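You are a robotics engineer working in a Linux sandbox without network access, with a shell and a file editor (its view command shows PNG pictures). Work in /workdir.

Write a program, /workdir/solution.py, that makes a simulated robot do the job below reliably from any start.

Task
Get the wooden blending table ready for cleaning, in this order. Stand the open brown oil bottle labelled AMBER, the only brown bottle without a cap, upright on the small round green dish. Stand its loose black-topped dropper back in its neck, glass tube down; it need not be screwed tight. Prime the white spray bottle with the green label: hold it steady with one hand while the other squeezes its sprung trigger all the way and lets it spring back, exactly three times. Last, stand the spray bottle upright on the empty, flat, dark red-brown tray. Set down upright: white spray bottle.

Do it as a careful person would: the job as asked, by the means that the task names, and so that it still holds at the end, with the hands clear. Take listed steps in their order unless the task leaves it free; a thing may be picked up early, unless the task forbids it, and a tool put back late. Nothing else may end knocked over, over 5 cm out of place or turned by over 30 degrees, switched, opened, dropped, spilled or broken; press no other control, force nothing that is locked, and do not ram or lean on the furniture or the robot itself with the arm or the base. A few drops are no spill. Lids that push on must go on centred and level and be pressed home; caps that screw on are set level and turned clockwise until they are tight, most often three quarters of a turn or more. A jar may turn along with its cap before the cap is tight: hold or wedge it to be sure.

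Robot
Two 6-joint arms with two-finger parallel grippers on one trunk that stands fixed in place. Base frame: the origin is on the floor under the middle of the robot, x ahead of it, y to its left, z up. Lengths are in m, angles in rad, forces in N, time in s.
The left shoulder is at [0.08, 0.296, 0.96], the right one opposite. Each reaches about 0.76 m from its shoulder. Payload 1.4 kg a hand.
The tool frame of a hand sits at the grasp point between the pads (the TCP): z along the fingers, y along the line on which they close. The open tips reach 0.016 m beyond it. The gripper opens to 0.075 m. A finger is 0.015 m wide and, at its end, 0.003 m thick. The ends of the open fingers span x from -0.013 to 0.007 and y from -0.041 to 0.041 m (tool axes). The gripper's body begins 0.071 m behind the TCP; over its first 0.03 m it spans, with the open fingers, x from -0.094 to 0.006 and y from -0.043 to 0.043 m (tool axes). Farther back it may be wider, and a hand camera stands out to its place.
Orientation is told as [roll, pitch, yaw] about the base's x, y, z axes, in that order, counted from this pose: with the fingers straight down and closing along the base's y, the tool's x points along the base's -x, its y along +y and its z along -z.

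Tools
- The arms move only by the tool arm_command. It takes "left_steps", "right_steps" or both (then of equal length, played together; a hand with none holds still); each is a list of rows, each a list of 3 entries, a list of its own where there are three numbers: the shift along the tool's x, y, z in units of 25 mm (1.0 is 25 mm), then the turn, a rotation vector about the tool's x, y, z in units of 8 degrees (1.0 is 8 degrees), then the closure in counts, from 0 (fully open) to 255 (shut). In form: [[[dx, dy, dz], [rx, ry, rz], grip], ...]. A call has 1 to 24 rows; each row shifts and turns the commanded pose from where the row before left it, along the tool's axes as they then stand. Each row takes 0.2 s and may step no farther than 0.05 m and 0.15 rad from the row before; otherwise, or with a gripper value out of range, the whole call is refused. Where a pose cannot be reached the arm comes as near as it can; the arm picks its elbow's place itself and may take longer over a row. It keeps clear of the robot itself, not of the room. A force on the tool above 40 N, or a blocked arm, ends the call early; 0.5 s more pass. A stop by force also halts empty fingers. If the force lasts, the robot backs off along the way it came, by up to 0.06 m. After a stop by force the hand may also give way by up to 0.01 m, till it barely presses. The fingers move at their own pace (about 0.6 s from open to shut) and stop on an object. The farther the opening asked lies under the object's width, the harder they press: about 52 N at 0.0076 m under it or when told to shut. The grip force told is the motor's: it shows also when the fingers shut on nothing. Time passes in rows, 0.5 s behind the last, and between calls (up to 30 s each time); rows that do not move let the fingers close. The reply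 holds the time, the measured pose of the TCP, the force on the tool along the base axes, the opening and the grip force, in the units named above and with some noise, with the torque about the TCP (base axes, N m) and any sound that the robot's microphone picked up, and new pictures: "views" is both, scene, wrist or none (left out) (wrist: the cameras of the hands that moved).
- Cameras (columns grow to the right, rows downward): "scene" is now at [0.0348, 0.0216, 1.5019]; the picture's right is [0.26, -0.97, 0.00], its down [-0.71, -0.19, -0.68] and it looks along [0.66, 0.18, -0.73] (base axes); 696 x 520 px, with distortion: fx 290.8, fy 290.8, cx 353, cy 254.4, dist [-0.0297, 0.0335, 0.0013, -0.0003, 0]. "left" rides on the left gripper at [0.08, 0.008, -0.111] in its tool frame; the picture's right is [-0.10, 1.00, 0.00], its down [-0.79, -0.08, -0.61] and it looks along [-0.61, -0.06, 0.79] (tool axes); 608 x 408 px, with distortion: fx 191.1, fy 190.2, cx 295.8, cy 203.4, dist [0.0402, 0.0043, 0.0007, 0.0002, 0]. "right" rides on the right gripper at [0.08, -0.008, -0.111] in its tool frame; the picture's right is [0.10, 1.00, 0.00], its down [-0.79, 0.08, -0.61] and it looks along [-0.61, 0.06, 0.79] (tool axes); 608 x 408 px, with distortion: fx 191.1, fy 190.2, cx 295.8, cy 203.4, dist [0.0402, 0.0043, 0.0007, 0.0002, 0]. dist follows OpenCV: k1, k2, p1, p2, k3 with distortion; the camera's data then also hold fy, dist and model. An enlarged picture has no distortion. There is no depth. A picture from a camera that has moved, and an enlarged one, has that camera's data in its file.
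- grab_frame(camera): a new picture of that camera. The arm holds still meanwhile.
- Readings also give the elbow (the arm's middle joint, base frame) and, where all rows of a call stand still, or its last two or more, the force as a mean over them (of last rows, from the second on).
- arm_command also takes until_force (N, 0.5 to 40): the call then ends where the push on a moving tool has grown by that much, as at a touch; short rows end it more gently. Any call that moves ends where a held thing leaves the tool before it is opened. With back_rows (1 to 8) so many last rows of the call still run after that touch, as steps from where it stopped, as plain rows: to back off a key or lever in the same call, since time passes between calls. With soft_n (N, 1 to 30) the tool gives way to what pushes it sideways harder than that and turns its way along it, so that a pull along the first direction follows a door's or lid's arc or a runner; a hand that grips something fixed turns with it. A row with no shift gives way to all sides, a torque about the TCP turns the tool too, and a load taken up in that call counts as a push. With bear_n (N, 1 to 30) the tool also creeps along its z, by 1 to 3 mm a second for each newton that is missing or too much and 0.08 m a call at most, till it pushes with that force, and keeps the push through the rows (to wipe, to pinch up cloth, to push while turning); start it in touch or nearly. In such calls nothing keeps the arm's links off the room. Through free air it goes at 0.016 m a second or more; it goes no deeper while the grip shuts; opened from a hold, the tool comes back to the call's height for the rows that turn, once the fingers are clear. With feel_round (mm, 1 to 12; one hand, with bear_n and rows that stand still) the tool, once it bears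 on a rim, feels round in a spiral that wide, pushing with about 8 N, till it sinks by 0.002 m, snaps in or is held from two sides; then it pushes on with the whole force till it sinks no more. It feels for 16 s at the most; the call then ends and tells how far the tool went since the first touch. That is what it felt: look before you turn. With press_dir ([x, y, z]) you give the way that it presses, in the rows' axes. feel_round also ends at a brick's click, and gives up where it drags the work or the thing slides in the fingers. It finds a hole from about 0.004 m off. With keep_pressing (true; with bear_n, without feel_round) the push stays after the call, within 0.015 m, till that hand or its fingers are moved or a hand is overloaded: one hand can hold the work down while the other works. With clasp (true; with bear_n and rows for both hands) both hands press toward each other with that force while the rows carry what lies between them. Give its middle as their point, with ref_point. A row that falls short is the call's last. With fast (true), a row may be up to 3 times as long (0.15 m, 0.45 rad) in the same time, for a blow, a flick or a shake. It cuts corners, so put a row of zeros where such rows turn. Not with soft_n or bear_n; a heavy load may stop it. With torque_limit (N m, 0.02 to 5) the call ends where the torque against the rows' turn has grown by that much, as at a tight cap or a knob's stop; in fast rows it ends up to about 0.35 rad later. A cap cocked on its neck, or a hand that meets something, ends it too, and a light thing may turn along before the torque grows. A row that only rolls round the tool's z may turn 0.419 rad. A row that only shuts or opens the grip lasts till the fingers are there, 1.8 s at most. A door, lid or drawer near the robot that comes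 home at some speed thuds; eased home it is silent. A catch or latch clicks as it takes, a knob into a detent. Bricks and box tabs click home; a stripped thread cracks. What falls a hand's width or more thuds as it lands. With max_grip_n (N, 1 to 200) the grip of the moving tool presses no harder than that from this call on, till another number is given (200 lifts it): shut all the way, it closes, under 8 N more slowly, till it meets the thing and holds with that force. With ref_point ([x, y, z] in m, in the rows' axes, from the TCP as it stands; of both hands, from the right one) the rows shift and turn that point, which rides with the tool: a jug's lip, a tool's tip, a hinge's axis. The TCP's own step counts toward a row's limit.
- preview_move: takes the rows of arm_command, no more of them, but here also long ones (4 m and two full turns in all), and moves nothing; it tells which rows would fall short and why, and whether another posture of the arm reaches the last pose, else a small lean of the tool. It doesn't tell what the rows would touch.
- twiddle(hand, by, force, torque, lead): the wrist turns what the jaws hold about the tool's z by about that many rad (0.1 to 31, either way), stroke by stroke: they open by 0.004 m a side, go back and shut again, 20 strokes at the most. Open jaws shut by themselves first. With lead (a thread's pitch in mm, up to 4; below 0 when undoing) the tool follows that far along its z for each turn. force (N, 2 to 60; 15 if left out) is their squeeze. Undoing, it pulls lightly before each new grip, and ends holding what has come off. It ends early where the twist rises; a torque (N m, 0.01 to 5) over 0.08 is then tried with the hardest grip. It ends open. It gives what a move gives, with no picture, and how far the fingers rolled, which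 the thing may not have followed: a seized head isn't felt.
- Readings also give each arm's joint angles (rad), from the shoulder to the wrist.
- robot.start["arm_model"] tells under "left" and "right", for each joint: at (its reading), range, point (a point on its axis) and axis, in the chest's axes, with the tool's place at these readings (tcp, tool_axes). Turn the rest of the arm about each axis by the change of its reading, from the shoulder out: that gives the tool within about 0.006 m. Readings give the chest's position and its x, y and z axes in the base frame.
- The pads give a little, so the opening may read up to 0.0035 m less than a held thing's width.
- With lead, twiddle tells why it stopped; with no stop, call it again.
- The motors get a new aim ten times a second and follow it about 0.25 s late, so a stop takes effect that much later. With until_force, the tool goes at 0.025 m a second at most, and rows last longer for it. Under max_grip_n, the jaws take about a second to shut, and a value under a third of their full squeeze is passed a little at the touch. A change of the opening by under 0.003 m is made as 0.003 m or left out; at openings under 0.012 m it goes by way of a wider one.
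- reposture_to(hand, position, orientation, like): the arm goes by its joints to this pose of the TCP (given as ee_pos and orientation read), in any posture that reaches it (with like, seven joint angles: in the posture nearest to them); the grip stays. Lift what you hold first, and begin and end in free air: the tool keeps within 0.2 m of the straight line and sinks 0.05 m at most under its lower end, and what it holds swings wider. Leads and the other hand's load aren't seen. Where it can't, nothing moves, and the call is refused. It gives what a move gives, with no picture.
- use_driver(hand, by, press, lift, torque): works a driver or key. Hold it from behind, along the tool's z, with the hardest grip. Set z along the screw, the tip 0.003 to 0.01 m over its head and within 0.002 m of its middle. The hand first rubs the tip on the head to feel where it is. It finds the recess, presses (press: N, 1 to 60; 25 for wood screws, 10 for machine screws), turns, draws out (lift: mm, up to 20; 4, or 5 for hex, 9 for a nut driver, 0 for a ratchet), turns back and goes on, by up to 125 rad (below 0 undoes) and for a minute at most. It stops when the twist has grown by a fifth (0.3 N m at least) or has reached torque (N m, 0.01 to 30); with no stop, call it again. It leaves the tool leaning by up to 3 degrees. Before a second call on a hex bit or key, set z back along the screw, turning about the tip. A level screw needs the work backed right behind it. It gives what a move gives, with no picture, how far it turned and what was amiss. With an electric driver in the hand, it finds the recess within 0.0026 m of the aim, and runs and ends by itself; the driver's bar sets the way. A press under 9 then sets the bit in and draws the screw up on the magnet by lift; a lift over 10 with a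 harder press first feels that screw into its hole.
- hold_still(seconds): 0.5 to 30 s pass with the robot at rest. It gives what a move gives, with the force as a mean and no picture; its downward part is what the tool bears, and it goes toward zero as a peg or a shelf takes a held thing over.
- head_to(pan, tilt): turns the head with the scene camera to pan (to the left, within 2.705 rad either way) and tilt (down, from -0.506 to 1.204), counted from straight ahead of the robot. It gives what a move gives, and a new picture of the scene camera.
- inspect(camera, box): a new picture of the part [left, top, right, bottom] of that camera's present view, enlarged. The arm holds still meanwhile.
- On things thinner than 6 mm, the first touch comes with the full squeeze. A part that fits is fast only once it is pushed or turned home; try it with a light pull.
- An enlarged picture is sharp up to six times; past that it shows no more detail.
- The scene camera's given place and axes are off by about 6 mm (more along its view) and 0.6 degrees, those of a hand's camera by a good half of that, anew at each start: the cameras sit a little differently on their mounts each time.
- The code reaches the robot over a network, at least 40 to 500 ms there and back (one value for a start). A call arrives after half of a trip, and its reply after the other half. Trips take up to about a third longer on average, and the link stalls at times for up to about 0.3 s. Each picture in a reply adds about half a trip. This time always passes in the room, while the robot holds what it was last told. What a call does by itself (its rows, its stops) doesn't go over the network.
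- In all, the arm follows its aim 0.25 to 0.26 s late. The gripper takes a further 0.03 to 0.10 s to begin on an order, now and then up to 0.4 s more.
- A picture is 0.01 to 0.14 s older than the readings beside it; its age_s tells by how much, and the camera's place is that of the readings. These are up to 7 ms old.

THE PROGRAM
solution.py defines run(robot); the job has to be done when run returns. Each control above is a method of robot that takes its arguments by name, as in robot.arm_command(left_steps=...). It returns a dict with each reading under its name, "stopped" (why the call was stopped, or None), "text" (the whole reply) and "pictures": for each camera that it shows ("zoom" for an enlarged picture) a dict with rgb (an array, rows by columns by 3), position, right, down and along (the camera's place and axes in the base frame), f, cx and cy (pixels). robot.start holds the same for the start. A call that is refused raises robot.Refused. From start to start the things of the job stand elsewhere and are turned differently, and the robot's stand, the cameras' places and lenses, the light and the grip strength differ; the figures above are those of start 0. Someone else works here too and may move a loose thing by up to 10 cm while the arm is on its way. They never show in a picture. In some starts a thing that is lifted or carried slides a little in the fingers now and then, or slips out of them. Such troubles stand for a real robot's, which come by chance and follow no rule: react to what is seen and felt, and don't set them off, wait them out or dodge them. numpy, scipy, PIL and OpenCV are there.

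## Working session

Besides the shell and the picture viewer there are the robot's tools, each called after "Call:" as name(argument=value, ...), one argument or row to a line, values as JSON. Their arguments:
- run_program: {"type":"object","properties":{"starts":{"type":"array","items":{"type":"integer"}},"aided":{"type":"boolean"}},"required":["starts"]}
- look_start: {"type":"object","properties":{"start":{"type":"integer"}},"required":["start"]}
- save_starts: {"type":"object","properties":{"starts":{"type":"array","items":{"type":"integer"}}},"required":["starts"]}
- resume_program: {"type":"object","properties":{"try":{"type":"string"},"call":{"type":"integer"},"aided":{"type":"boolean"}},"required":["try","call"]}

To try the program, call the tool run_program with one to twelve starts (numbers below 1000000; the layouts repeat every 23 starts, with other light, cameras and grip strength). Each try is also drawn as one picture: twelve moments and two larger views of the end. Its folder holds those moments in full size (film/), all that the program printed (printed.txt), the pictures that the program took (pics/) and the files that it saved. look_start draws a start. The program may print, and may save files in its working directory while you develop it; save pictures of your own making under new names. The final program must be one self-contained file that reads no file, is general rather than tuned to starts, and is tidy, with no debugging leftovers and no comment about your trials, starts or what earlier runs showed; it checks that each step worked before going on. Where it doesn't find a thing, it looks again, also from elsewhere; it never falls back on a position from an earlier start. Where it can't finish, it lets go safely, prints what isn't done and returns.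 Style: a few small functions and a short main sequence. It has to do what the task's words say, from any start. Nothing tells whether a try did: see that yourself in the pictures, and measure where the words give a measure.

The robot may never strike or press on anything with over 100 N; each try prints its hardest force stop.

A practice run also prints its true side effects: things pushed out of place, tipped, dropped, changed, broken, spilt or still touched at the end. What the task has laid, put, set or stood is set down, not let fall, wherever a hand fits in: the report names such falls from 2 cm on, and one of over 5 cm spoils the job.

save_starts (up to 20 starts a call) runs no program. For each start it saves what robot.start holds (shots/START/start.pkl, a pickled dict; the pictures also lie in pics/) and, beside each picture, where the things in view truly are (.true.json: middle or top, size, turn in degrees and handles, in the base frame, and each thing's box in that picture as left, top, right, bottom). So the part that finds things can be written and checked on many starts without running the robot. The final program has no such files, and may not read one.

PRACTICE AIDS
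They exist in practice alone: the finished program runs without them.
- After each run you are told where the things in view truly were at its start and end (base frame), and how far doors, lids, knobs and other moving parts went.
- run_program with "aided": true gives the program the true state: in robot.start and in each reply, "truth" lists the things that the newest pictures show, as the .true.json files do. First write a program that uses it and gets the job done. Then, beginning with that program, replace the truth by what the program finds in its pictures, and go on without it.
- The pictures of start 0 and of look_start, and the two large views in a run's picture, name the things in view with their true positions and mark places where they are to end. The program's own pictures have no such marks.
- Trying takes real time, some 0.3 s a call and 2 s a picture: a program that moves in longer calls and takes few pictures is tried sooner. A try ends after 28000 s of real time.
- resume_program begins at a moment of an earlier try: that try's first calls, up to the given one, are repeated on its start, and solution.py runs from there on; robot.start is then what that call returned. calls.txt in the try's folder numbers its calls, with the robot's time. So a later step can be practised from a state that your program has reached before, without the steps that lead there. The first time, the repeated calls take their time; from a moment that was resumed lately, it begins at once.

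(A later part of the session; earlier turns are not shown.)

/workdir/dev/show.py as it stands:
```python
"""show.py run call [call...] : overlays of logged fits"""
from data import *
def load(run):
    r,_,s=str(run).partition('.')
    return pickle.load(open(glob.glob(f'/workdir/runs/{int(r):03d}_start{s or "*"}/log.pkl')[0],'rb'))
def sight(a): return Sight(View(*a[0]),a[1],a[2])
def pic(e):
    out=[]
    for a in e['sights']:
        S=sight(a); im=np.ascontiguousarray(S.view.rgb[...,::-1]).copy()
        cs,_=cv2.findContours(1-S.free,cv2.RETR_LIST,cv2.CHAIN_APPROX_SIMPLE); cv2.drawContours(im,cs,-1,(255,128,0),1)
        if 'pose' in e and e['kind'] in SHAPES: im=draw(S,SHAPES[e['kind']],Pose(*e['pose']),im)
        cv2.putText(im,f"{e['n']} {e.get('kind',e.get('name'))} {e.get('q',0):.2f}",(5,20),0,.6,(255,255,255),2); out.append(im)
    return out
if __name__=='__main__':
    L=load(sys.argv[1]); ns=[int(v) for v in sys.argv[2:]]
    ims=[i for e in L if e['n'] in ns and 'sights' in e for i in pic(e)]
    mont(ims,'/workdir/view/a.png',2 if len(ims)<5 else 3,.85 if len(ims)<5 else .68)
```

```bash
cd /workdir && cat src/70_moves.py src/80_main.py
```

```text
# ---------------------------------------------------------------- handling

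SEAT = {"dish": 0.004, "bottle": 0.020, "tray": 0.004}  # from a target's foot up to the foot of what it bears
SLID = {"bottle": 0.028, "dropper": 0.021}  # how far a thing has slid when the pads close on its neck or bulb
AIMS = (0, 0.0015, -0.0015)  # for the tube, one after the other, along the line of sight, where the cameras are least sure
CAGE = 0.036  # an opening that leaves the dropper's collar loose between the pads


def legs(bench, arm, goal, without=(), load=None):
    """The stances on the way to goal, round the things and the other arm; with a load, in short legs."""
    others = [(x, y, 0, 0, 0, r, z - r, z + r) for other in bench.arms if other is not arm for x, y, z, r in other.balls[::2]]
    here, blocks = stance_of(arm.pose), bench.blocks(*without) + others
    clear, stances = route(arm, here, goal, blocks, load)
    if clear < min(0.002, room(arm, here, blocks, load)[0] - 0.002):
        raise Setback(f"the {arm.side} arm has no clear way")
    for a, b in zip(stances, stances[1:]):
        way = sweep(arm, a, b, np.linspace(0.05, 1, 20))
        yield from np.array_split(way, 1 if load is None else 1 + int(np.linalg.norm((way[-1] - way[0]) * [12, 12, 0, 3.5, 0])))


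def travel(bench, arm, goal, load=None):
    """Go to a stance; the wrist rolls into and out of steep ones on the spot."""
    def above(stance):
        return np.r_[stance[:2], TABLE + 0.14, bearing(stance[:3] - arm.base), 35 * DEG]

    if stance_of(arm.pose)[4] > STEEP:
        arm.move(pose_at(above(stance_of(arm.pose))), step=0.03)
    for leg in legs(bench, arm, above(goal) if goal[4] > STEEP else goal, (), load):
        arm.follow(list(map(pose_at, leg)), 0.04 if load is None else 0.02)
    if goal[4] > STEEP:
        arm.move(pose_at(goal), step=0.03)


def leave_start(arm):
    arm.follow([pose_at([0.22, arm.pose.p[1], 1.12, 0, 50 * DEG]), pose_at(arm.home)], 0.04)


def confirm(bench, kind):
    """Check with the scene camera, unless the arms hide it, that a thing still stands where it stood."""
    known = bench.things[kind]
    close = bench.close_up(bench.scene, kind, known, 0.03)
    if kind in bench.seen and shown(close, kind, known) > 0.5:
        seen, quality = locate(close, kind, known, 0.012)
        if quality < 0.3 or apart(seen, known) > 0.008:
            raise Setback(f"the {kind} has been moved")


def sight_in(bench, arm, kind, reach):
    """Correct the arm's pose by where its camera shows a thing of the table."""
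    camera, known = bench.cameras[arm], bench.things[kind]
    camera.look()
    seen, quality = locate(bench.close_up(camera, kind, known, reach), kind, known, reach, up=0.015)
    if quality < 0.25 or np.linalg.norm(seen.p - known.p) > reach + 0.012:
        raise Setback(f"the {kind} is not in front of the hand")
    arm.shift = arm.shift + known.p - seen.p


def close_in(bench, arm, kind, grasp, stance):
    """Bring the open fingers to a stance at a thing, looking twice; the tall spray bottle is best seen from afar."""
    arm.jaws(grasp.opening)
    travel(bench, arm, stand_off(grasp, stance))
    arm.grasp = grasp
    bench.handled.add(kind)
    confirm(bench, kind)
    sight_in(bench, arm, kind, 0.032)
    arm.move(pose_at(stand_off(grasp, stance)), near=0.004)
    if kind != "spray":
        arm.move(pose_at(stance), near=0.003)
    sight_in(bench, arm, kind, 0.012)
    arm.shifts.append(arm.shift)
    if kind == "spray":  # line up once more just before the tips pass the trigger
        arm.move(pose_at(0.62 * stance + 0.38 * stand_off(grasp, stance)), near=0.002)
    arm.move(pose_at(stance), near=0.002)
    if np.linalg.norm(arm.pose.p - stance[:3]) > 0.009:
        raise Setback(f"the {arm.side} hand did not get to the {kind}")


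def take_hold(bench, arm, kind, grasp, pose):
    """Grasp a thing; the closing jaws square it to this pose."""
    close_in(bench, arm, kind, grasp, grasp_stance(grasp, pose))
    arm.jaws(0, grasp.force)
    if abs(arm.width - grasp.width) > 0.007:
        raise Setback(f"the fingers did not get the {kind}")
    arm.holding, bench.things[kind] = min(arm.width, grasp.width) - 0.004 if kind == "spray" else 0.005, pose


def let_go(bench, arm):
    """Open the fingers, draw back the way they came, and go home."""
    if arm.grasp:
        arm.jaws(arm.grasp.opening)
        arm.move(pose_at(stand_off(arm.grasp, stance_of(arm.pose))))
    arm.grasp = bench.load = None
    travel(bench, arm, arm.home)
    arm.shift = np.median(arm.shifts or [np.zeros(3)], 0)


class Load:
    """A thing in a hand."""

    def __init__(self, bench, arm, kind, grasp):
        self.bench, self.arm, self.kind, self.grasp = bench, arm, kind, grasp
        self.source, bench.load = bench.things.pop(kind), self
        self.local = self.as_picked = within(arm.pose, self.source)
        self.unloaded, self.backdrop, self.aims = arm.lead, None, cycle(AIMS)

    @property
    def pose(self):
        return riding(self.arm.pose, self.local)

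    @property
    def sunk(self):
        """How far the thing hangs under the height at which it is carried."""
        return TABLE + LIFT[self.kind] - self.pose.p[2]

    @property
    def slid(self):
        """How far the thing has slid down in the fingers."""
        return riding(self.arm.pose, self.as_picked).p[2] - self.pose.p[2]

    def hand_for(self, goal):
        return riding(goal, within(self.pose, self.arm.pose))

    def move(self, goal, **options):
        self.arm.move(self.hand_for(goal), **options)

    def lift(self):
        """Take the weight up little by little, so that the thing stays upright, then raise it."""
        start = self.pose
        for _ in range(15):
            if self.pose.p[2] < start.p[2] + 0.006:
                self.move(shifted(start, 0.012 * UP))
        self.move(Pose(np.r_[start.p[:2], TABLE + LIFT[self.kind]], start.R), near=0.004)

    def carry_over(self, goal, target):
        """Carry the thing over goal, and see before each leg whether it has slid down in the fingers."""
        for leg in legs(self.bench, self.arm, hover(self.kind, self.grasp, goal), [target], load_of(self.kind, self.grasp)):
            self.sight(None, 0.03)
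            if self.sunk > 0.012:
                self.lift()
            leg[:, 2] = self.arm.pose.p[2] + self.sunk
            self.arm.follow(list(map(pose_at, leg)), 0.02)

    def sight_by_hand(self, target, reach):
        """Measure where the bottle or dropper sits in the fingers and where it is over its target."""
        bench, camera, shape = self.bench, self.bench.cameras[self.arm], SHAPES[self.kind]
        if target:
            sight_in(bench, self.arm, target, reach)
        else:
            camera.look()
        picked, spread, tries = riding(self.arm.pose, self.as_picked), spread_of(0.004, 0.02, 0.025), []
        lower = shifted(picked, -SLID[self.kind] * UP)
        if self.arm.width < self.grasp.width - 0.008 and self.slid < 0.009:
            self.local = within(self.arm.pose, lower)
        for guess in (self.pose, lower):
            close = camera.zoom(cloud_of(self.kind, guess), 0.02)
            tries.append((close, *fit([close], shape, picked, spread, slide(close, shape, guess, 0.018)[1])))
            if tries[-1][2] > 0.35:
                break
        close, pose, quality = max(tries, key=lambda found: found[2])
        if target == "bottle":
            side = bench.scene.zoom(place(pose, np.outer([-0.02, 0.06], UP)), 0.015)
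            line = tube_line(side, self.backdrop, pose, 0.01)
            spread[3:5] = 0.015, 0.025 + 0.04 * line[3].mean()  # the tube shows how it has swung between the pads
            pose, quality = fit([close], shape, picked, spread, pose, [(side, line)], rot(stance_of(self.arm.pose)[3] * UP))
        if quality > 0.3:
            self.local = within(self.arm.pose, pose)

    def sight_by_head(self, reach, stands=False):
        """Measure how the spray bottle hangs in the fingers; the arm tells its distance, or else the ground it stands on."""
        self.bench.cameras[self.arm].look()
        for guess in (self.pose, shifted(self.pose, -0.045 * UP)):
            close = self.bench.scene.zoom(cloud_of("spray", guess), reach + 0.01)
            seen = locate(close, "spray", guess, reach)[0]
            for _ in range(4):
                seen, quality = fit([close], SHAPES["spray"], guess, spread_of(0.03, 0.03, 0.08, 0.3), seen)
            if quality > 0.55:
                break
        else:
            return
        ray, grasped = place(seen, middle_of(SHAPES["spray"])) - close.view.position, self.grasp.height * UP
        miss, known = place(seen, grasped) - place(self.pose, grasped), UP if stands else ray * [1, 1, 0]
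        back = -ray * (miss @ known) / (ray @ known)
        self.arm.shift = self.arm.shift + (miss + back) * [1, 1, 0]
        self.local = within(self.arm.pose, shifted(seen, back))
        if self.slid > 0.035:
            self.arm.lose_hold()

    def sight(self, target, reach):
        if self.kind == "spray":
            self.sight_by_head(reach)
        else:
            self.sight_by_hand(target, reach)

    def align(self, goal, target, above, near):
        """Bring the thing to stand square over goal."""
        for reach in (0.03, 0.01, 0.01, 0.01):
            self.sight(target, reach)
            if reach < 0.03 and apart(self.pose, goal) < near:
                return
            self.move(shifted(goal, above * UP), near=0.0012)

    def lower(self, goal):
        """Go down till something bears the thing."""
        self.move(shifted(goal, 0.006 * UP), step=0.008, near=0.004)
        self.arm.ease(self.hand_for(shifted(goal, -0.005 * UP)), self.unloaded)
        rest = self.pose
        self.local = within(self.arm.pose, Pose(np.r_[rest.p[:2], goal.p[2]], rest.R))
        if rest.p[2] > goal.p[2] + (0.014 if self.kind == "spray" else 0.008):
            raise Setback(f"the {self.kind} came to rest too high")

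    def thread(self, goal):
        """Picture the space over the neck without the tube, then lead the tube down till the collar is at the rim."""
        above, goal = self.pose, shifted(goal, next(self.aims) * level(bearing(goal.p)))
        self.move(shifted(above, 0.045 * UP))
        self.backdrop = self.bench.scene.zoom(place(goal, np.outer([0.06, 0.14], UP)), 0.02)
        self.move(above, near=0.004)
        self.align(goal, "bottle", 0.083, 0.0012)
        for height in (0.079, 0.076, 0.074, 0.071, 0.066, 0.06, 0.052, 0.035, 0.02):
            self.move(shifted(goal, height * UP), step=0.008)
            if self.pose.p[2] > goal.p[2] + height + 0.007:
                raise Setback("the tube missed the neck")
        self.move(shifted(goal, 0.0095 * UP), step=0.008, near=0.001)

    def release(self):
        """Let the ground take the whole weight, open the fingers and, if the thing has slid, bring them back down it."""
        arm = self.arm
        for _ in range(3):
            if np.linalg.norm(arm.lead.p - self.unloaded.p) > 0.02:
                arm.ease(arm.pose, self.unloaded)
        high = (arm.pose.p[2] - TABLE - self.grasp.height) * (arm.width > 0.005)
        arm.jaws(self.grasp.opening)
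        if high > 0.025:
            arm.move(shifted(arm.pose, (0.01 - high) * (UP + 0.5 * level(stance_of(arm.pose)[3]))))

    def set_down(self, goal, target):
        """Carry the thing over goal and lower it there; the fingers stay shut."""
        self.carry_over(goal, target)
        if target:
            confirm(self.bench, target)
        if target == "bottle":
            self.thread(goal)
        else:
            self.align(goal, target, 0.018, 0.003 if target else 0.008)
            self.lower(goal)
        if target == "tray":
            self.sight_by_head(0.015, stands=True)
            if apart(self.pose, goal) > 0.011 or lean(self.pose) > 5 * DEG:
                raise Setback("the spray bottle is not in the middle of the tray")
        self.bench.things[self.kind], self.bench.placed[self.kind], self.bench.load = goal, bool(target), None


def collar_down(bench, arm):
    """Whether the hand's camera shows the dropper upright, with its collar down over the neck."""
    sight_in(bench, arm, "bottle", 0.006)
    seat = shifted(bench.things["bottle"], SEAT["bottle"] * UP)
    close = bench.cameras[arm].zoom(cloud_of("dropper", seat), 0.02)
    pose, quality = fit([close], SHAPES["dropper"], seat, spread_of(0.002, 0.002, 0.03))
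    return quality > 0.47 and lean(pose) < 5 * DEG and pose.p[2] < seat.p[2] + 0.0015


def settle(bench, arm, stance):
    """Leave the collar loose on the rim and nudge it from both sides till it sinks over the neck."""
    arm.jaws(CAGE)
    middle, ahead = pose_at(raised(stance, 0.004)), level(stance[3])
    for _ in range(8):
        bench.seated = collar_down(bench, arm)
        if bench.seated:
            return
        for along, aside in ((-3, -8), (3, -8), (3, 8), (-3, 8), (0, 0)):
            arm.move(shifted(middle, (along * ahead + aside * middle.R[:, 1]) / 1000), step=0.006, near=0.002)


# ---------------------------------------------------------------- choosing where things go

def seats(bench, target):
    """The poses in which a thing may stand on or in its target, and what each costs."""
    askew = np.tile(np.arange(-15, 16, 5), 2) * DEG if target == "tray" else 0 * AROUND
    turns = askew + np.repeat([0, np.pi], 7) if target == "tray" else AROUND
    foot, axes = bench.things[target]
    return [Pose(foot + SEAT[target] * UP, axes @ rot(UP * turn)) for turn in turns], 3 * np.abs(askew)


def hidden_place(bench):
    """A point of the table that the spray bottle hides from the head."""
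    return bench.things["spray"].p * [1.4, 1.4, 1]


def shadow(bench):
    """A block for whatever may stand behind the spray bottle, as long as a thing is missing."""
    if len(bench.things) == len(THINGS) or "spray" not in bench.things:
        return []
    foot = bench.things["spray"].p
    return [(*(foot + 0.28 * level(bearing(foot)))[:2], bearing(foot), 0.17, 0.02, 0.02, TABLE, TABLE + 0.11)]


def free_spots(bench, kind):
    """Poses on the bare table, well away from its edge and from the other things."""
    blocks, radius = bench.blocks(kind) + shadow(bench), 0.075 if kind == "spray" else 0.05
    points = [(x, y) for x in np.arange(bench.edge + 0.07, 0.62, 0.03) for y in np.arange(-0.24, 0.25, 0.03)
              if gaps(np.array([(x, y, TABLE + z, radius) for z in (-0.02, 0.05)]), blocks).min() > 0]
    if not points:
        raise Setback(f"there is no room to put the {kind} aside")
    return [standing(point, yaw) for point in points for yaw in YAWS.get(kind, AROUND)]


def plan_move(bench, kind, goals, costs, target=None):
    onto = blocks_of(target, bench.things[target]) if target else []
    blocks = bench.blocks(kind, target) + (shadow(bench) if kind == "spray" else [])
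    return plan_carry(bench.arms, kind, bench.things[kind], goals, costs, blocks, onto)


def onward_merits(bench, poses):
    """For each pose of the spray bottle, how well it can be taken from there to the tray."""
    blocks, best = bench.blocks("spray", "tray"), np.full(len(poses), -np.inf)
    for arm in bench.arms:
        for grasp in GRASPS["spray"]:
            put = put_merits(arm, "spray", grasp, seats(bench, "tray")[0], blocks).max()
            if put > -np.inf:
                best = np.maximum(best, put + put_merits(arm, "spray", grasp, poses, blocks) - grasp.cost)
    return best


def plan_righting(bench, kind, target):
    """How to take a fallen thing so that it can be turned upright, or else to lay it where that can be done; or None."""
    fallen, (steep, upright) = FALLEN[kind], RIGHTING[kind]
    blocks, (foot, axes) = bench.blocks(fallen), bench.things[fallen]
    onward = [put_merits(arm, kind, upright, seats(bench, target)[0], bench.blocks(fallen, target)).max() for arm in bench.arms]
    onward = np.clip(onward, -1 if kind == "bottle" else None, 0)[:, None]  # the bottle can be stood down on the way

    def merits_of(poses):
        ends = [standing(pose.p, bearing(pose.p - arm.base)) for arm in bench.arms for pose in poses]
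        return ends, onward + [np.minimum(put_merits(arm, fallen, steep, poses, blocks), put_merits(arm, kind, upright, part, blocks))
                               for arm, part in zip(bench.arms, (ends[:len(poses)], ends[len(poses):]))]

    lies = [Pose(foot, axes @ rot(UP * turn * DEG)) for turn in (0, 10, -10, 20, -20)]
    for lie in lies[:3]:
        ends, merits = merits_of([lie])
        if merits.max() > -np.inf:
            return Carry(bench.arms[merits.argmax()], fallen, steep, lie, ends[merits.argmax()])
    spots = free_spots(bench, fallen)
    costs = -2 * merits_of(spots)[1].max(0)
    return next(filter(None, (plan_carry(bench.arms, fallen, lie, spots, costs, blocks, []) for lie in lies)), None)


def plan_bringing(bench, kind, target):
    return plan_move(bench, kind, *seats(bench, target), target) if kind in bench.things else plan_righting(bench, kind, target)


def plan_relay(bench, kind, target):
    """How to stand a thing between the arms and near its target, or None."""
    spots = free_spots(bench, kind)
    costs = np.array([10 * (abs(spot.p[1]) + apart(spot, bench.things[target])) for spot in spots])
    return plan_move(bench, kind, spots, costs) if kind in bench.things else None


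def times_tried(bench, pose):
    """How often the spray bottle has stood like this when it was in the way or was to be primed."""
    return sum(apart(pose, tried) < 0.05 for tried in bench.tried)


def nearness(poses, a, b):
    """For each pose, 1 if it stands on the line from a to b, down to 0 at some distance from it."""
    points, way = np.array([pose.p - a for pose in poses])[:, :2], (b - a)[:2]
    share = (points @ way / (way @ way + 1e-9)).clip(0, 1)
    return ramp(np.linalg.norm(points - share[:, None] * way, axis=1), 0.24, 0.06)


# ---------------------------------------------------------------- the steps

LUCK = np.random.default_rng(0)  # varies the side from which the dropper is tried again


def new_seat(load, target):
    """Find the target again and choose a seat on it that suits the grasp, or None."""
    bench = load.bench
    bench.survey([target])
    if target not in bench.seen:
        load.carry_over(load.source, target)
        bench.survey([target])
    if target not in bench.things:
        return None
    goals, costs = seats(bench, target)
    merits = put_merits(load.arm, load.kind, load.grasp, goals, bench.blocks(target)) - costs
    merits += (target == "bottle") * LUCK.random(len(goals))
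    return goals[merits.argmax()] if merits.max() > -np.inf else None


def deliver(load, goal, target):
    """Take a load to goal, or to a seat on target that is chosen anew; if that can't be done, put it back."""
    patience = 12 if load.kind == "dropper" else 4
    for attempt in range(patience + 3):
        try:
            load.lift()
            if target and (attempt or not goal):
                goal = new_seat(load, target)
            if not goal or attempt >= patience:
                goal, target = load.source, None
            load.set_down(goal, target)
            break
        except Setback as trouble:
            if not load.arm.holding:
                load.release()
                raise
            print(trouble)
    if target == "bottle":
        settle(load.bench, load.arm, grasp_stance(load.grasp, goal))
    else:
        load.release()
    let_go(load.bench, load.arm)


def carry(bench, plan, target=None):
    if not plan:
        raise Setback("there is no way to reach and carry the thing")
    take_hold(bench, *plan[:4])
    deliver(Load(bench, *plan[:3]), plan.goal, target)


def lay_nearer(bench, plan):
    arm, kind, grasp, source, goal = plan
    take_hold(bench, arm, kind, grasp, source)
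    del bench.things[kind]
    arm.move(pose_at(hover(kind, grasp, source)), near=0.004)
    travel(bench, arm, hover(kind, grasp, goal), load_of(kind, grasp))
    arm.move(pose_at(grasp_stance(grasp, goal)), step=0.008, near=0.004)
    bench.things[kind] = goal
    let_go(bench, arm)


def stand_up(bench, plan, kind, target):
    """Take a fallen thing from above, turn it upright in the air and carry it on to its target."""
    arm, grasp = plan.arm, RIGHTING[kind][1]
    take_hold(bench, *plan[:4])
    del bench.things[plan.kind]
    arm.move(shifted(arm.pose, 0.05 * UP))
    arm.move(pose_at(hover(kind, grasp, plan.goal)), step=0.02)
    arm.grasp, bench.things[kind] = grasp, riding(arm.pose, within(pose_at(grasp_stance(grasp, plan.goal)), plan.goal))
    load = Load(bench, arm, kind, grasp)
    load.source = plan.goal
    deliver(load, None, target)


def clear_away(bench, kind):
    """Stand the spray bottle where it neither hides nor hinders the other things, least of all this one."""
    where = {other: bench.things[other].p if other in bench.things else hidden_place(bench) for other in THINGS}
    spots = free_spots(bench, "spray")
    costs = 8 * np.max([nearness(spots, 0 * UP, where[other]) for other in ("bottle", "dish", "dropper")], 0)
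    for other in {kind, "dropper"}:
        ends = np.array([where[other], where["dish"]])
        base = min((arm.base for arm in bench.arms), key=lambda base: np.linalg.norm(ends - base, axis=1).max())
        lines = [ends, (base, ends[0]), (base, ends[1])]
        costs += (10 if other == kind else 5) * np.max([nearness(spots, *line) for line in lines], 0)
    bench.tried.append(bench.things["spray"])
    costs += 8 * np.array([times_tried(bench, spot) for spot in spots])
    costs -= 0.3 * priming_merits(bench.arms, spots, bench.blocks("spray"))[0].clip(-1)
    carry(bench, plan_move(bench, "spray", spots, costs))
    bench.clearings += 1


def restand_spray(bench):
    """Stand the spray bottle where both hands can prime it and from where it can go to the tray."""
    spots = free_spots(bench, "spray")
    merits = np.array([-2 * apart(spot, bench.things["spray"]) - times_tried(bench, spot) for spot in spots])
    if bench.strokes < 3:
        merits += priming_merits(bench.arms, spots, bench.blocks("spray"))[0]
    keep = np.argsort(-merits)[:400 if bench.strokes < 3 else None]
    spots, merits = [spots[k] for k in keep], merits[keep]
    if "tray" in bench.things:
        merits += 0.5 * onward_merits(bench, spots).clip(-4)
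    carry(bench, plan_move(bench, "spray", spots, -merits))


def search(bench, kind):
    """Look with the hands' cameras for a thing that the head has not found."""
    for arm in bench.arms:
        for heading in (-30 * DEG * np.sign(arm.base[1]), 0):
            if not bench.knows(kind):
                travel(bench, arm, np.r_[arm.base + 0.24 * level(heading) + 0.19 * UP, heading, 40 * DEG])
                bench.find(bench.cameras[arm], bench.cameras[arm].look(), kind)
                travel(bench, arm, arm.home)
    if not bench.knows(kind):
        raise Setback(f"the {kind} is not to be seen")


def bring(bench, kind, target):
    """Put a thing onto or into its target, or else do what must come before that."""
    missing = [other for other in (THINGS if kind == "bottle" else (kind, target)) if not bench.knows(other)]
    may_clear = kind != "spray" and "spray" in bench.things and bench.clearings < 3
    if missing and may_clear and not bench.clearings:
        return clear_away(bench, kind)
    for other in missing:
        search(bench, other)
    plan = plan_bringing(bench, kind, target)
    if plan and plan.kind == kind:
        carry(bench, plan, target)
    elif plan and plan.grasp.pitch > STEEP:
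        stand_up(bench, plan, kind, target)
    elif plan:
        lay_nearer(bench, plan)
    elif kind == "spray":
        restand_spray(bench)
    elif may_clear and plan_bringing(bench.without("spray"), kind, target):
        clear_away(bench, kind)
    elif (plan := plan_relay(bench, kind, target)) or not may_clear:
        carry(bench, plan)
    else:
        clear_away(bench, kind)


def seat_dropper(bench):
    if not placed(bench, "dropper", "bottle"):
        return bring(bench, "dropper", "bottle")
    search(bench, "bottle")
    goals, blocks = seats(bench, "bottle")[0], bench.blocks("dropper", "bottle")
    grasp = next(grasp for grasp in GRASPS["dropper"] if grasp.pitch > 32 * DEG)
    merits = np.array([put_merits(arm, "dropper", grasp, goals, blocks) + 2 * LUCK.random(len(goals)) for arm in bench.arms])
    if merits.max() == -np.inf:
        raise Setback("the dropper is out of reach")
    side, k = np.unravel_index(merits.argmax(), merits.shape)
    arm, stance = bench.arms[side], grasp_stance(grasp, goals[k])
    close_in(bench, arm, "bottle", grasp, raised(stance, 0.004))
    settle(bench, arm, stance)
    let_go(bench, arm)


def prime(bench):
    """One hand holds the body while the other pinches the trigger against the collar and lets it spring back."""
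    search(bench, "spray")
    (merit_here,), (way,) = priming_merits(bench.arms, [bench.things["spray"]], bench.blocks("spray"))
    if merit_here < 1.3 or times_tried(bench, bench.things["spray"]) > 1:
        return restand_spray(bench)
    bench.tried.append(bench.things["spray"])
    holder, hold, squeezer, pinch = way
    take_hold(bench, holder, "spray", hold, bench.things["spray"])
    close_in(bench, squeezer, "spray", pinch, grasp_stance(pinch, bench.things["spray"]))
    while bench.strokes < 3:
        full = squeezer.jaws(0, pinch.force) or abs(squeezer.width - pinch.width) < 0.002
        if not (squeezer.jaws(OPEN) or full):
            raise Setback("the trigger did not go all the way")
        bench.strokes += 1
    let_go(bench, squeezer)
    let_go(bench, holder)


def placed(bench, kind, target):
    """Whether a thing stood on or in its target when both were last seen."""
    if kind in bench.things and target in bench.things:
        local = within(bench.things[target], bench.things[kind])
        base = place(local, SHAPES["spray"][0][1][:48])
        bench.placed[kind] = (np.abs(base[:, :2]) < [0.069, 0.049]).all() if target == "tray" else np.hypot(*local.p[:2]) < 0.021
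    return bench.placed.get(kind, False)


def withdraw(bench):
    """Open the hands, the higher one first, and take them clear of the table."""
    for arm in sorted(bench.arms, key=lambda arm: -arm.pose.p[2]):
        for _ in range(2):
            try:
                if arm.grasp or np.linalg.norm(arm.pose.p - arm.home[:3]) > 0.06:
                    let_go(bench, arm)
                break
            except Setback as trouble:
                print(trouble)


TURNS = 16
STEPS = [
    ("stand the bottle on the dish", lambda b: placed(b, "bottle", "dish"), lambda b: bring(b, "bottle", "dish")),
    ("stand the dropper in the neck", lambda b: placed(b, "dropper", "bottle") and b.seated, seat_dropper),
    ("prime the spray bottle", lambda b: b.strokes == 3, prime),
    ("stand the spray bottle on the tray", lambda b: placed(b, "spray", "tray"), lambda b: bring(b, "spray", "tray")),
]


def run(robot):
    bench = Bench(robot)
    for arm in bench.arms:
        leave_start(arm)
    bench.survey()
    bench.gauge()
    for turns_left in range(TURNS, -1, -1):
        bench.survey()
        to_do = [(name, act) for name, done, act in STEPS if not done(bench)]
        if not to_do or not turns_left:
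            break
        try:
            to_do[0][1](bench)
        except (Setback, robot.Refused) as trouble:
            print(trouble)
            withdraw(bench)
    print("Not done: " + "; ".join(name for name, _ in to_do) if to_do else "Done.")
```

```bash
cd /workdir && cat dev/hook.py && cat dev/sh2.py && grep -n "" runs/039_start1673/log.txt | cut -c1-220 | head -120
```

```text
# ================= DEV HOOK
import pickle, time as _time
np.set_printoptions(precision=3, suppress=True, linewidth=170)
LOG = []; TRUTH = {}; _KEY = {'dropper bottle':'bottle','card dish':'dish','dropper cap':'dropper','trigger bottle of glass cleaner':'spray','card tray':'tray'}
_HALF = dict(bottle=.0465, dish=.005, dropper=.055, spray=.135, tray=.006)
class Spy:
    def __init__(s, robot): s.robot = robot; s.start = robot.start; s.Refused = robot.Refused; s.n = 0; s.t = 0; s.note(robot.start)
    def note(s, r):
        s.t = r.get('time_s', s.t)
        if r.get('pictures'):
            new = {}
            for t in r.get('truth', []) or []:
                k = 'trigger' if t['name'] == 'spray bottle trigger' else _KEY.get(t['name'])
                if k: new.setdefault(k, []).append(t)
            TRUTH.update(new)
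            for P in r['pictures'].values(): P['call'] = s.n
    def __getattr__(s, name):
        def call(**k):
            r = getattr(s.robot, name)(**k); s.n += 1; s.note(r)
            if name == 'arm_command':
                side = 'left' if 'left_steps' in k else 'right'
                LOG.append(dict(what='cmd', n=s.n, side=side, rows=k.get(side+'_steps'), r={a:b for a,b in r.items() if a not in ('pictures','truth')}))
                pass
            if r.get('stopped') or r.get('heard'): say('TEXT', r.get('heard'), r.get('stopped'))
            return r
        return call
_HALF.update({'fallen bottle': 0, 'fallen dropper': 0})
_MID = {'fallen bottle': [-.0095, 0, .0224], 'fallen dropper': [-.019, 0, .008]}
def true_of(k, p):
    k = k.split()[-1]
    return min(TRUTH.get(k) or [dict(centre=[np.nan]*3, yaw=0, tilt=0)], key=lambda t: np.linalg.norm(np.array(t['centre'])-p))
def off(k, pose):
    t = true_of(k, pose.p)
    return f"-true {((place(pose, np.array(_MID.get(k, _HALF[k]*UP)))-t['centre'])*1000).round(1)} lean {lean(pose)/DEG:.1f}/{t['tilt']}" + (f" yaw {yaw_of(pose)/DEG:.0f}/{t['yaw']%360-180:.0f}" if k in YAWS else '')
OUT = open('log.txt', 'w')
def say(*a): print(f'#{SPY.n} t{SPY.t:.0f}', *a, flush=True, file=OUT)
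_vinit = View.__init__
def _v(self, picture, turn=np.eye(3), shift=np.zeros(3)):
    _vinit(self, picture, turn, shift); self.args = (picture, turn, shift)
View.__init__ = _v
_sinit = Sight.__init__
def _s(self, view, wood, covers=()):
    _sinit(self, view, wood, covers); self.args = (view.args, wood, list(covers))
Sight.__init__ = _s
def _plain(p): return None if p is None else (p.p, p.R)
_locate = locate; _fit = fit; _DEPTH = [0]
def _kind(shape): return next((k for k, v in SHAPES.items() if v is shape), '?')
def locate(sight, kind, guess, reach, **k):
    _DEPTH[0] += 1; pose, q = _locate(sight, kind, guess, reach, **k); _DEPTH[0] -= 1
    LOG.append(dict(what='locate', n=SPY.n, sights=[sight.args], kind=kind, guess=_plain(guess), reach=reach, k=k, pose=_plain(pose), q=q, truth=dict(TRUTH)))
    say(f'  locate {kind} q{q:.2f} -guess', ((pose.p-guess.p)*1000).round(1), off(kind, pose))
    return pose, q
def fit(sights, shape, guess, spread, start=None, lines=(), axes=np.eye(3)):
    pose, q = _fit(sights, shape, guess, spread, start, lines, axes)
    if not _DEPTH[0]:
        kind = _kind(shape)
        LOG.append(dict(what='fit', n=SPY.n, sights=[s.args for s in sights], kind=kind, guess=_plain(guess), spread=spread, start=_plain(start), lines=[(s.args, l) for s, l in lines], pose=_plain(pose), q=q, truth=dict(TRUTH)))
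        say(f'  fit {kind} q{q:.2f} -guess', ((pose.p-guess.p)*1000).round(1), off(kind, pose))
    return pose, q
_lower = Load.lower
def _l(self, goal):
    say('lower from', ((self.pose.p-goal.p)*1000).round(1))
    try: _lower(self, goal)
    finally: say('lowered to', ((self.pose.p-goal.p)*1000).round(1))
Load.lower = _l
_jaws = Arm.jaws
def _j(self, opening, force=30):
    heard = _jaws(self, opening, force)
    if force == PINCHES[0].force or getattr(self, 'pinched', 0):
        self.pinched = force == PINCHES[0].force
        if 'truth' in self.robot.start:
            self.robot.grab_frame(camera=self.side); t = true_of('spray', self.pose.p)
            say('PINCH', self.width, TRUTH.get('trigger', [{}])[0].get('now'), t['centre'], t['tilt'], t['yaw'])
    if opening == 0: say('shut', self.side, self.width, self.reply[self.side+'_gripper_force'], 'shift', (self.shift*1000).round(1), 'turn', (rotvec(self.turn)/DEG).round(1))
    return heard
Arm.jaws = _j
_tube = tube_line
def tube_line(sight, back, pose, reach):
    r = _tube(sight, back, pose, reach); d = ((r[1]-sight.view.pixels(place(pose, r[0])))*r[2]).sum(1)
    say('  tube px', d[[0,-1]].round(1), 'sure', r[3].mean().round(2)); return r
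_sight = Load.sight
def _ls(self, target, reach):
    _sight(self, target, reach)
    if target:
        a, b = true_of(self.kind, self.pose.p), true_of(target, self.pose.p)
        est = place(self.pose, _HALF[self.kind]*UP) - self.bench.things[target].p - _HALF[target]*UP
        say('REL est', (est*1000).round(1), 'err', ((est-np.array(a['centre'])+b['centre'])*1000).round(1))
Load.sight = _ls
_carry = carry
def carry(bench, plan, target=None):
    if plan: say('PLAN', plan.kind, '->', target, plan.arm.side, f'z{plan.grasp.height} p{plan.grasp.pitch/DEG:.0f} h{(yaw_of(bench.things[plan.kind])+plan.grasp.heading)/DEG:.0f}->{(yaw_of(plan.goal)+plan.grasp.heading)/DEG:.0f}', bench.things[plan.kind].p[:2], plan.goal.p[:2])
    _carry(bench, plan, target)
_ln = lay_nearer
def lay_nearer(bench, plan):
    say('PLAN lay', plan.kind, plan.arm.side, f'p{plan.grasp.pitch/DEG:.0f} h{(yaw_of(plan.source)+plan.grasp.heading)/DEG:.0f}->{(yaw_of(plan.goal)+plan.grasp.heading)/DEG:.0f}', plan.source.p[:2], plan.goal.p[:2]); _ln(bench, plan)
_su = stand_up
def stand_up(bench, plan, kind, target):
    say('PLAN up', plan.kind, plan.arm.side, f'h{yaw_of(plan.source)/DEG:.0f}->{yaw_of(plan.goal)/DEG:.0f}', plan.source.p[:2]); _su(bench, plan, kind, target)
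_survey = Bench.survey
def _sv(self, *a):
    _survey(self, *a); say('SURVEY', 'unseen', [k for k in THINGS if k not in self.seen], 'gone', [k for k in THINGS if k not in self.things], 'fallen', [k for k in FALLEN.values() if k in self.things], 'edge', round(self.edge, 3), 'clutter', len(self.clutter))
    LOG.append(dict(what='state', n=SPY.n, things={k: _plain(p) for k, p in self.things.items()}, clutter=self.clutter, edge=self.edge, truth=dict(TRUTH)))
Bench.survey = _sv
_cd = collar_down
def collar_down(bench, arm):
    r = _cd(bench, arm); p = bench.things['bottle'].p; a, b = true_of('dropper', p), true_of('bottle', p)
    say('COLLAR', r, 'true', ((np.array(a['centre']) - b['centre']) * 1000).round(), a['tilt'], b['tilt']); return r
_si = sight_in
def sight_in(bench, arm, kind, reach):
    _si(bench, arm, kind, reach)
    if reach > .02: say('HAND', arm.side, 'shift', (arm.shift*1000).round(1), 'turn', (rotvec(arm.turn)/DEG).round(1))
_fm = Camera.find_mount
def _m(self, view):
    _DEPTH[0] += 1; _fm(self, view); _DEPTH[0] -= 1; say('MOUNT', self.name, (self.offset*1000).round(1))
Camera.find_mount = _m
_init = Setback.__init__
def _sb(self, *a):
    _init(self, *a); say('SETBACK', *a)
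Setback.__init__ = _sb
_run = run
def run(robot):
    global SPY
    SPY = Spy(robot)
    try: _run(SPY)
    except Exception:
        import traceback; print(traceback.format_exc()[-900:])
    finally:
        pickle.dump(LOG, open('log.pkl', 'wb'))
TURNS = 12
_gauge = Bench.gauge
def _g(self):
    _gauge(self); say('GAUGE', (self.scene.offset*1000).round(1))
Bench.gauge = _g
_lm = Load.move
def _lmv(self, goal, **k):
    _lm(self, goal, **k)
    if self.kind == 'dropper' and k.get('step') == 0.008: say('  TIP', ((self.pose.p-goal.p)*1000).round(1), round((goal.p[2]-TABLE-.024)*1000))
Load.move = _lmv
"""sh2.py RUN.START:call ... overlays across runs"""
from show import *
ims=[]
for a in sys.argv[1:]:
    r,ns=a.split(':'); L=load(r)
    for n in ns.split(','):
        es=[e for e in L if e['n']==int(n) and 'sights' in e]
        if es: ims+=pic(es[-1])
mont(ims,'/workdir/view/a.png',2 if len(ims)<5 else 3,.85 if len(ims)<5 else .62)
1:#0 t0 MOUNT left [-2.1  1.9 -2.9]
2:#0 t0 MOUNT right [-2.9  1.3 -0.6]
3:#4 t9   locate spray q0.84 -guess [ -3.8 -11.6  -0.3] -true [nan nan nan] lean 0.0/0 yaw -102/-180
4:#5 t9   locate dropper q0.68 -guess [7.2 2.4 0. ] -true [nan nan nan] lean 0.0/0
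5:#6 t9   locate bottle q0.55 -guess [-4.8 -2.9  0. ] -true [nan nan nan] lean 0.0/0
6:#7 t9   locate bottle q0.72 -guess [-3.  -0.6  0. ] -true [nan nan nan] lean 0.0/0
7:#8 t9   locate dish q0.94 -guess [-4.4  1.5  0.1] -true [nan nan nan] lean 0.0/0
8:#9 t9   locate tray q0.81 -guess [ 3.1 -0.8 -0. ] -true [nan nan nan] lean 0.0/0 yaw 129/-180
9:#9 t9 SURVEY unseen [] gone [] fallen [] edge 0.385 clutter 25
10:#10 t9   fit spray q0.92 -guess [ 4.2 -1.7 -3. ] -true [nan nan nan] lean 0.1/0 yaw -102/-180
11:#10 t9   fit spray q0.92 -guess [ 4.2 -1.7 -3. ] -true [nan nan nan] lean 0.1/0 yaw -102/-180
12:#10 t9   fit spray q0.92 -guess [ 4.2 -1.7 -3. ] -true [nan nan nan] lean 0.1/0 yaw -102/-180
13:#11 t9   fit dropper q0.82 -guess [-0.4 -0.1  0.4] -true [nan nan nan] lean 0.0/0
14:#11 t9   fit dropper q0.82 -guess [-0.4 -0.1  0.4] -true [nan nan nan] lean 0.0/0
15:#11 t9   fit dropper q0.82 -guess [-0.4 -0.1  0.4] -true [nan nan nan] lean 0.0/0
16:#12 t9   fit bottle q0.81 -guess [-0.6  0.1  0.5] -true [nan nan nan] lean 0.0/0
17:#12 t9   fit bottle q0.81 -guess [-0.6  0.1  0.5] -true [nan nan nan] lean 0.0/0
18:#12 t9   fit bottle q0.81 -guess [-0.6  0.1  0.5] -true [nan nan nan] lean 0.0/0
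19:#13 t9   fit dish q1.00 -guess [-2.9  1.   4.2] -true [nan nan nan] lean 0.0/0
20:#13 t9   fit dish q1.00 -guess [-2.9  1.   4.2] -true [nan nan nan] lean 0.0/0
21:#13 t9   fit dish q1.00 -guess [-2.9  1.   4.2] -true [nan nan nan] lean 0.0/0
22:#14 t9   fit tray q0.89 -guess [ 0.  -0.1 -0.2] -true [nan nan nan] lean 0.0/0 yaw 129/-180
23:#14 t9   fit tray q0.89 -guess [ 0.  -0.1 -0.2] -true [nan nan nan] lean 0.0/0 yaw 129/-180
24:#14 t9   fit tray q0.89 -guess [ 0.  -0.1 -0.2] -true [nan nan nan] lean 0.0/0 yaw 129/-180
25:#14 t9 GAUGE [ 0.3  0.  -0.4]
26:#16 t17   locate spray q0.82 -guess [ 0.1  1.6 -0.3] -true [nan nan nan] lean 0.1/0 yaw -102/-180
27:#17 t17   locate dropper q0.66 -guess [-0.8  1.3 -0. ] -true [nan nan nan] lean 0.0/0
28:#18 t17   locate bottle q0.73 -guess [-0.6  1.8 -0. ] -true [nan nan nan] lean 0.0/0
29:#19 t17   locate dish q0.95 -guess [-0.3  1.3  0.1] -true [nan nan nan] lean 0.0/0
30:#20 t17   locate tray q0.74 -guess [ 0.  2. -0.] -true [nan nan nan] lean 0.0/0 yaw 129/-180
31:#20 t17 SURVEY unseen [] gone [] fallen [] edge 0.385 clutter 24
32:#20 t17 PLAN spray -> None right z0.187 p0 h-12->60 [ 0.56  -0.194] [0.455 0.24 ]
33:#23 t27   locate spray q0.81 -guess [ 0.5 -0.1 -0.2] -true [nan nan nan] lean 0.1/0 yaw -102/-180
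34:#25 t27   locate spray q0.53 -guess [-2.5  2.9 -5. ] -true [nan nan nan] lean 0.1/0 yaw -102/-180
35:#25 t27 HAND right shift [ 2.5 -2.9  5. ] turn [ 0.7 -0.3 -1.2]
36:#28 t30   locate spray q0.51 -guess [0.6 1.3 1.4] -true [nan nan nan] lean 0.1/0 yaw -102/-180
37:#33 t38 shut right 0.0312 44.6 shift [ 1.9 -4.3  3.6] turn [ 0.5 -0.5 -1.3]
38:#48 t52   locate spray q0.52 -guess [ 2.2 -0.2  0. ] -true [nan nan nan] lean 1.1/0 yaw -113/-180
39:#48 t52   fit spray q0.77 -guess [11.7 -1.5 -3. ] -true [nan nan nan] lean 2.4/0 yaw -99/-180
40:#48 t52   fit spray q0.78 -guess [11.9 -1.5 -3.2] -true [nan nan nan] lean 2.3/0 yaw -99/-180
41:#48 t52   fit spray q0.78 -guess [11.9 -1.5 -3.2] -true [nan nan nan] lean 2.3/0 yaw -99/-180
42:#48 t52   fit spray q0.78 -guess [11.9 -1.5 -3.2] -true [nan nan nan] lean 2.3/0 yaw -99/-180
43:#51 t57   locate spray q0.69 -guess [-0.9 -0.  -0.2] -true [nan nan nan] lean 2.1/0 yaw -91/-180
44:#51 t57   fit spray q0.85 -guess [ 2.6 -1.  -3.6] -true [nan nan nan] lean 1.6/0 yaw -90/-180
45:#51 t57   fit spray q0.86 -guess [ 2.6 -1.  -3.6] -true [nan nan nan] lean 1.7/0 yaw -90/-180
46:#51 t57   fit spray q0.86 -guess [ 2.6 -1.  -3.6] -true [nan nan nan] lean 1.7/0 yaw -90/-180
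47:#51 t57   fit spray q0.86 -guess [ 2.6 -1.  -3.6] -true [nan nan nan] lean 1.7/0 yaw -90/-180
48:#54 t59   locate spray q0.66 -guess [-0.2  2.5 -0.2] -true [nan nan nan] lean 1.7/0 yaw -83/-180
49:#54 t59   fit spray q0.79 -guess [ 1.9  2.  -1.5] -true [nan nan nan] lean 1.9/0 yaw -82/-180
50:#54 t59   fit spray q0.78 -guess [ 1.9  2.  -1.5] -true [nan nan nan] lean 1.9/0 yaw -82/-180
51:#54 t59   fit spray q0.78 -guess [ 1.9  2.  -1.5] -true [nan nan nan] lean 1.9/0 yaw -82/-180
52:#54 t59   fit spray q0.78 -guess [ 1.9  2.  -1.5] -true [nan nan nan] lean 1.9/0 yaw -82/-180
53:#57 t62   locate spray q0.48 -guess [-5.2 -0.3 -0.1] -true [nan nan nan] lean 2.7/0 yaw -65/-180
54:#57 t62   fit spray q0.81 -guess [-16.1  -5.    0.7] -true [nan nan nan] lean 1.7/0 yaw -74/-180
55:#57 t62   fit spray q0.81 -guess [-15.9  -5.    0.2] -true [nan nan nan] lean 2.0/0 yaw -75/-180
56:#57 t62   fit spray q0.81 -guess [-15.9  -5.    0.1] -true [nan nan nan] lean 2.0/0 yaw -75/-180
57:#57 t62   fit spray q0.81 -guess [-15.9  -5.    0.1] -true [nan nan nan] lean 2.0/0 yaw -75/-180
58:#60 t65   locate spray q0.63 -guess [-0.4 -0.5  0.2] -true [nan nan nan] lean 2.3/0 yaw -66/-180
59:#60 t65   fit spray q0.82 -guess [-2.7  0.1  2. ] -true [nan nan nan] lean 2.3/0 yaw -66/-180
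60:#60 t65   fit spray q0.82 -guess [-2.7  0.1  2. ] -true [nan nan nan] lean 2.3/0 yaw -66/-180
61:#60 t65   fit spray q0.82 -guess [-2.7  0.1  2. ] -true [nan nan nan] lean 2.3/0 yaw -66/-180
62:#60 t65   fit spray q0.82 -guess [-2.7  0.1  2. ] -true [nan nan nan] lean 2.3/0 yaw -66/-180
63:#63 t68   locate spray q0.65 -guess [-2.4  0.2 -0. ] -true [nan nan nan] lean 1.9/0 yaw -56/-180
64:#63 t68   fit spray q0.82 -guess [-2.9 -0.9  0.2] -true [nan nan nan] lean 2.1/0 yaw -58/-180
65:#63 t68   fit spray q0.82 -guess [-2.9 -0.9  0.2] -true [nan nan nan] lean 2.1/0 yaw -58/-180
66:#63 t68   fit spray q0.82 -guess [-2.9 -0.9  0.2] -true [nan nan nan] lean 2.1/0 yaw -58/-180
67:#63 t68   fit spray q0.82 -guess [-2.9 -0.9  0.2] -true [nan nan nan] lean 2.1/0 yaw -58/-180
68:#66 t71   locate spray q0.66 -guess [-2.6  1.2  0.1] -true [nan nan nan] lean 3.5/0 yaw -48/-180
69:#66 t71   fit spray q0.85 -guess [-3.4  0.7  0.1] -true [nan nan nan] lean 4.0/0 yaw -49/-180
70:#66 t71   fit spray q0.85 -guess [-3.4  0.7  0.1] -true [nan nan nan] lean 4.0/0 yaw -49/-180
71:#66 t71   fit spray q0.85 -guess [-3.4  0.7  0.1] -true [nan nan nan] lean 4.0/0 yaw -49/-180
72:#66 t71   fit spray q0.85 -guess [-3.4  0.7  0.1] -true [nan nan nan] lean 4.0/0 yaw -49/-180
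73:#69 t74   locate spray q0.71 -guess [ 1. -1.  0.] -true [nan nan nan] lean 4.0/0 yaw -40/-180
74:#69 t74   fit spray q0.85 -guess [-0.4 -1.5  2.8] -true [nan nan nan] lean 3.0/0 yaw -39/-180
75:#69 t74   fit spray q0.84 -guess [-0.4 -1.5  2.7] -true [nan nan nan] lean 3.0/0 yaw -39/-180
76:#69 t74   fit spray q0.84 -guess [-0.4 -1.5  2.8] -true [nan nan nan] lean 3.0/0 yaw -39/-180
77:#69 t74   fit spray q0.85 -guess [-0.4 -1.5  2.8] -true [nan nan nan] lean 3.0/0 yaw -39/-180
78:#72 t77   locate spray q0.70 -guess [-0.1 -0.1  0.2] -true [nan nan nan] lean 2.5/0 yaw -31/-180
79:#72 t77   fit spray q0.85 -guess [-3.  -0.7  2. ] -true [nan nan nan] lean 2.7/0 yaw -30/-180
80:#72 t77   fit spray q0.85 -guess [-3.  -0.7  2. ] -true [nan nan nan] lean 2.7/0 yaw -30/-180
81:#72 t77   fit spray q0.85 -guess [-3.  -0.7  2. ] -true [nan nan nan] lean 2.7/0 yaw -30/-180
82:#72 t77   fit spray q0.85 -guess [-3.  -0.7  2. ] -true [nan nan nan] lean 2.7/0 yaw -30/-180
83:#77 t82   locate spray q0.52 -guess [-7.6 -1.9 -0.2] -true [nan nan nan] lean 0.2/0 yaw -22/-180
84:#77 t82   fit spray q0.87 -guess [-7.7 -7.4 -2.7] -true [nan nan nan] lean 3.3/0 yaw -31/-180
85:#77 t82   fit spray q0.87 -guess [-7.7 -7.4 -2.8] -true [nan nan nan] lean 3.3/0 yaw -31/-180
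86:#77 t82   fit spray q0.87 -guess [-7.7 -7.4 -2.7] -true [nan nan nan] lean 3.3/0 yaw -31/-180
87:#77 t82   fit spray q0.87 -guess [-7.7 -7.4 -2.7] -true [nan nan nan] lean 3.3/0 yaw -31/-180
88:#82 t86   locate spray q0.69 -guess [-0.1 -0.6  0.2] -true [nan nan nan] lean 0.3/0 yaw -30/-180
89:#82 t86   fit spray q0.85 -guess [-2.2 -1.1  2. ] -true [nan nan nan] lean 0.2/0 yaw -30/-180
90:#82 t86   fit spray q0.85 -guess [-2.2 -1.1  1.9] -true [nan nan nan] lean 0.2/0 yaw -30/-180
91:#82 t86   fit spray q0.85 -guess [-2.2 -1.1  2. ] -true [nan nan nan] lean 0.2/0 yaw -30/-180
92:#82 t86   fit spray q0.85 -guess [-2.2 -1.1  1.9] -true [nan nan nan] lean 0.2/0 yaw -30/-180
93:#82 t86 lower from [-0.6 -0.8 17.3]
94:#85 t95 lowered to [-5.  -3.3 -0. ]
95:#92 t108   locate spray q0.75 -guess [-4.6 -8.  -0.2] -true [nan nan nan] lean 0.1/0 yaw -28/-180
96:#93 t108   locate dropper q0.69 -guess [2.  1.5 0. ] -true [nan nan nan] lean 0.0/0
97:#94 t108   locate bottle q0.72 -guess [1.5 1.2 0. ] -true [nan nan nan] lean 0.0/0
98:#95 t108   locate dish q0.95 -guess [1.  1.6 0.1] -true [nan nan nan] lean 0.0/0
99:#96 t108   locate tray q0.73 -guess [ 0.4  1.7 -0.1] -true [nan nan nan] lean 0.0/0 yaw 129/-180
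100:#96 t108 SURVEY unseen [] gone [] fallen [] edge 0.39 clutter 21
101:#96 t108 PLAN bottle -> dish right z0.056 p30 h20->30 [ 0.654 -0.13 ] [ 0.436 -0.128]
102:#99 t117   locate bottle q0.57 -guess [-0.   0.2 -0. ] -true [nan nan nan] lean 0.0/0
103:#101 t117   locate bottle q0.65 -guess [ 4.1 -1.6  2.4] -true [nan nan nan] lean 0.0/0
104:#101 t117 HAND right shift [-2.2 -2.6  1.2] turn [ 1.  -0.1 -0.5]
105:#105 t122   locate bottle q0.50 -guess [-3.6  1.5  1.2] -true [nan nan nan] lean 0.0/0
106:#111 t130 shut right 0.0444 16.4 shift [ 1.5 -4.1  0. ] turn [ 0.7 -0.  -0.9]
107:#116 t134   fit bottle q0.53 -guess [-0.2  0.2  1.3] -true [nan nan nan] lean 0.3/0
108:#119 t136   fit bottle q0.69 -guess [-0.4 -0.1  1.5] -true [nan nan nan] lean 0.5/0
109:#122 t139   fit bottle q0.72 -guess [-0.5 -0.2  1.5] -true [nan nan nan] lean 0.2/0
110:#124 t142   locate dish q0.95 -guess [-0.1  0.3  0. ] -true [nan nan nan] lean 0.0/0
111:#126 t142   locate dish q0.89 -guess [ 2.1 -1.  -2.4] -true [nan nan nan] lean 0.0/0
112:#126 t142 HAND right shift [-0.6 -3.2  2.5] turn [ 0.6  0.1 -1.1]
113:#127 t142   fit bottle q0.71 -guess [-0.1  0.3  1. ] -true [nan nan nan] lean 0.6/0
114:#127 t142 REL est [ 0.1  3.4 74.7] err [nan nan nan]
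115:#132 t146   locate dish q0.79 -guess [-0.  -0.  -0.4] -true [nan nan nan] lean 0.0/0
116:#133 t146   fit bottle q0.78 -guess [-0.4  0.1  1.5] -true [nan nan nan] lean 0.1/0
117:#133 t146 REL est [-1.3  1.  64.1] err [nan nan nan]
118:#133 t146 lower from [-1.3  1.  18.6]
119:#135 t149 lowered to [-0.5  0.5  0. ]
120:#141 t159   locate spray q0.75 -guess [-1.1  1.1 -0.2] -true [nan nan nan] lean 0.2/0 yaw -28/-180
```

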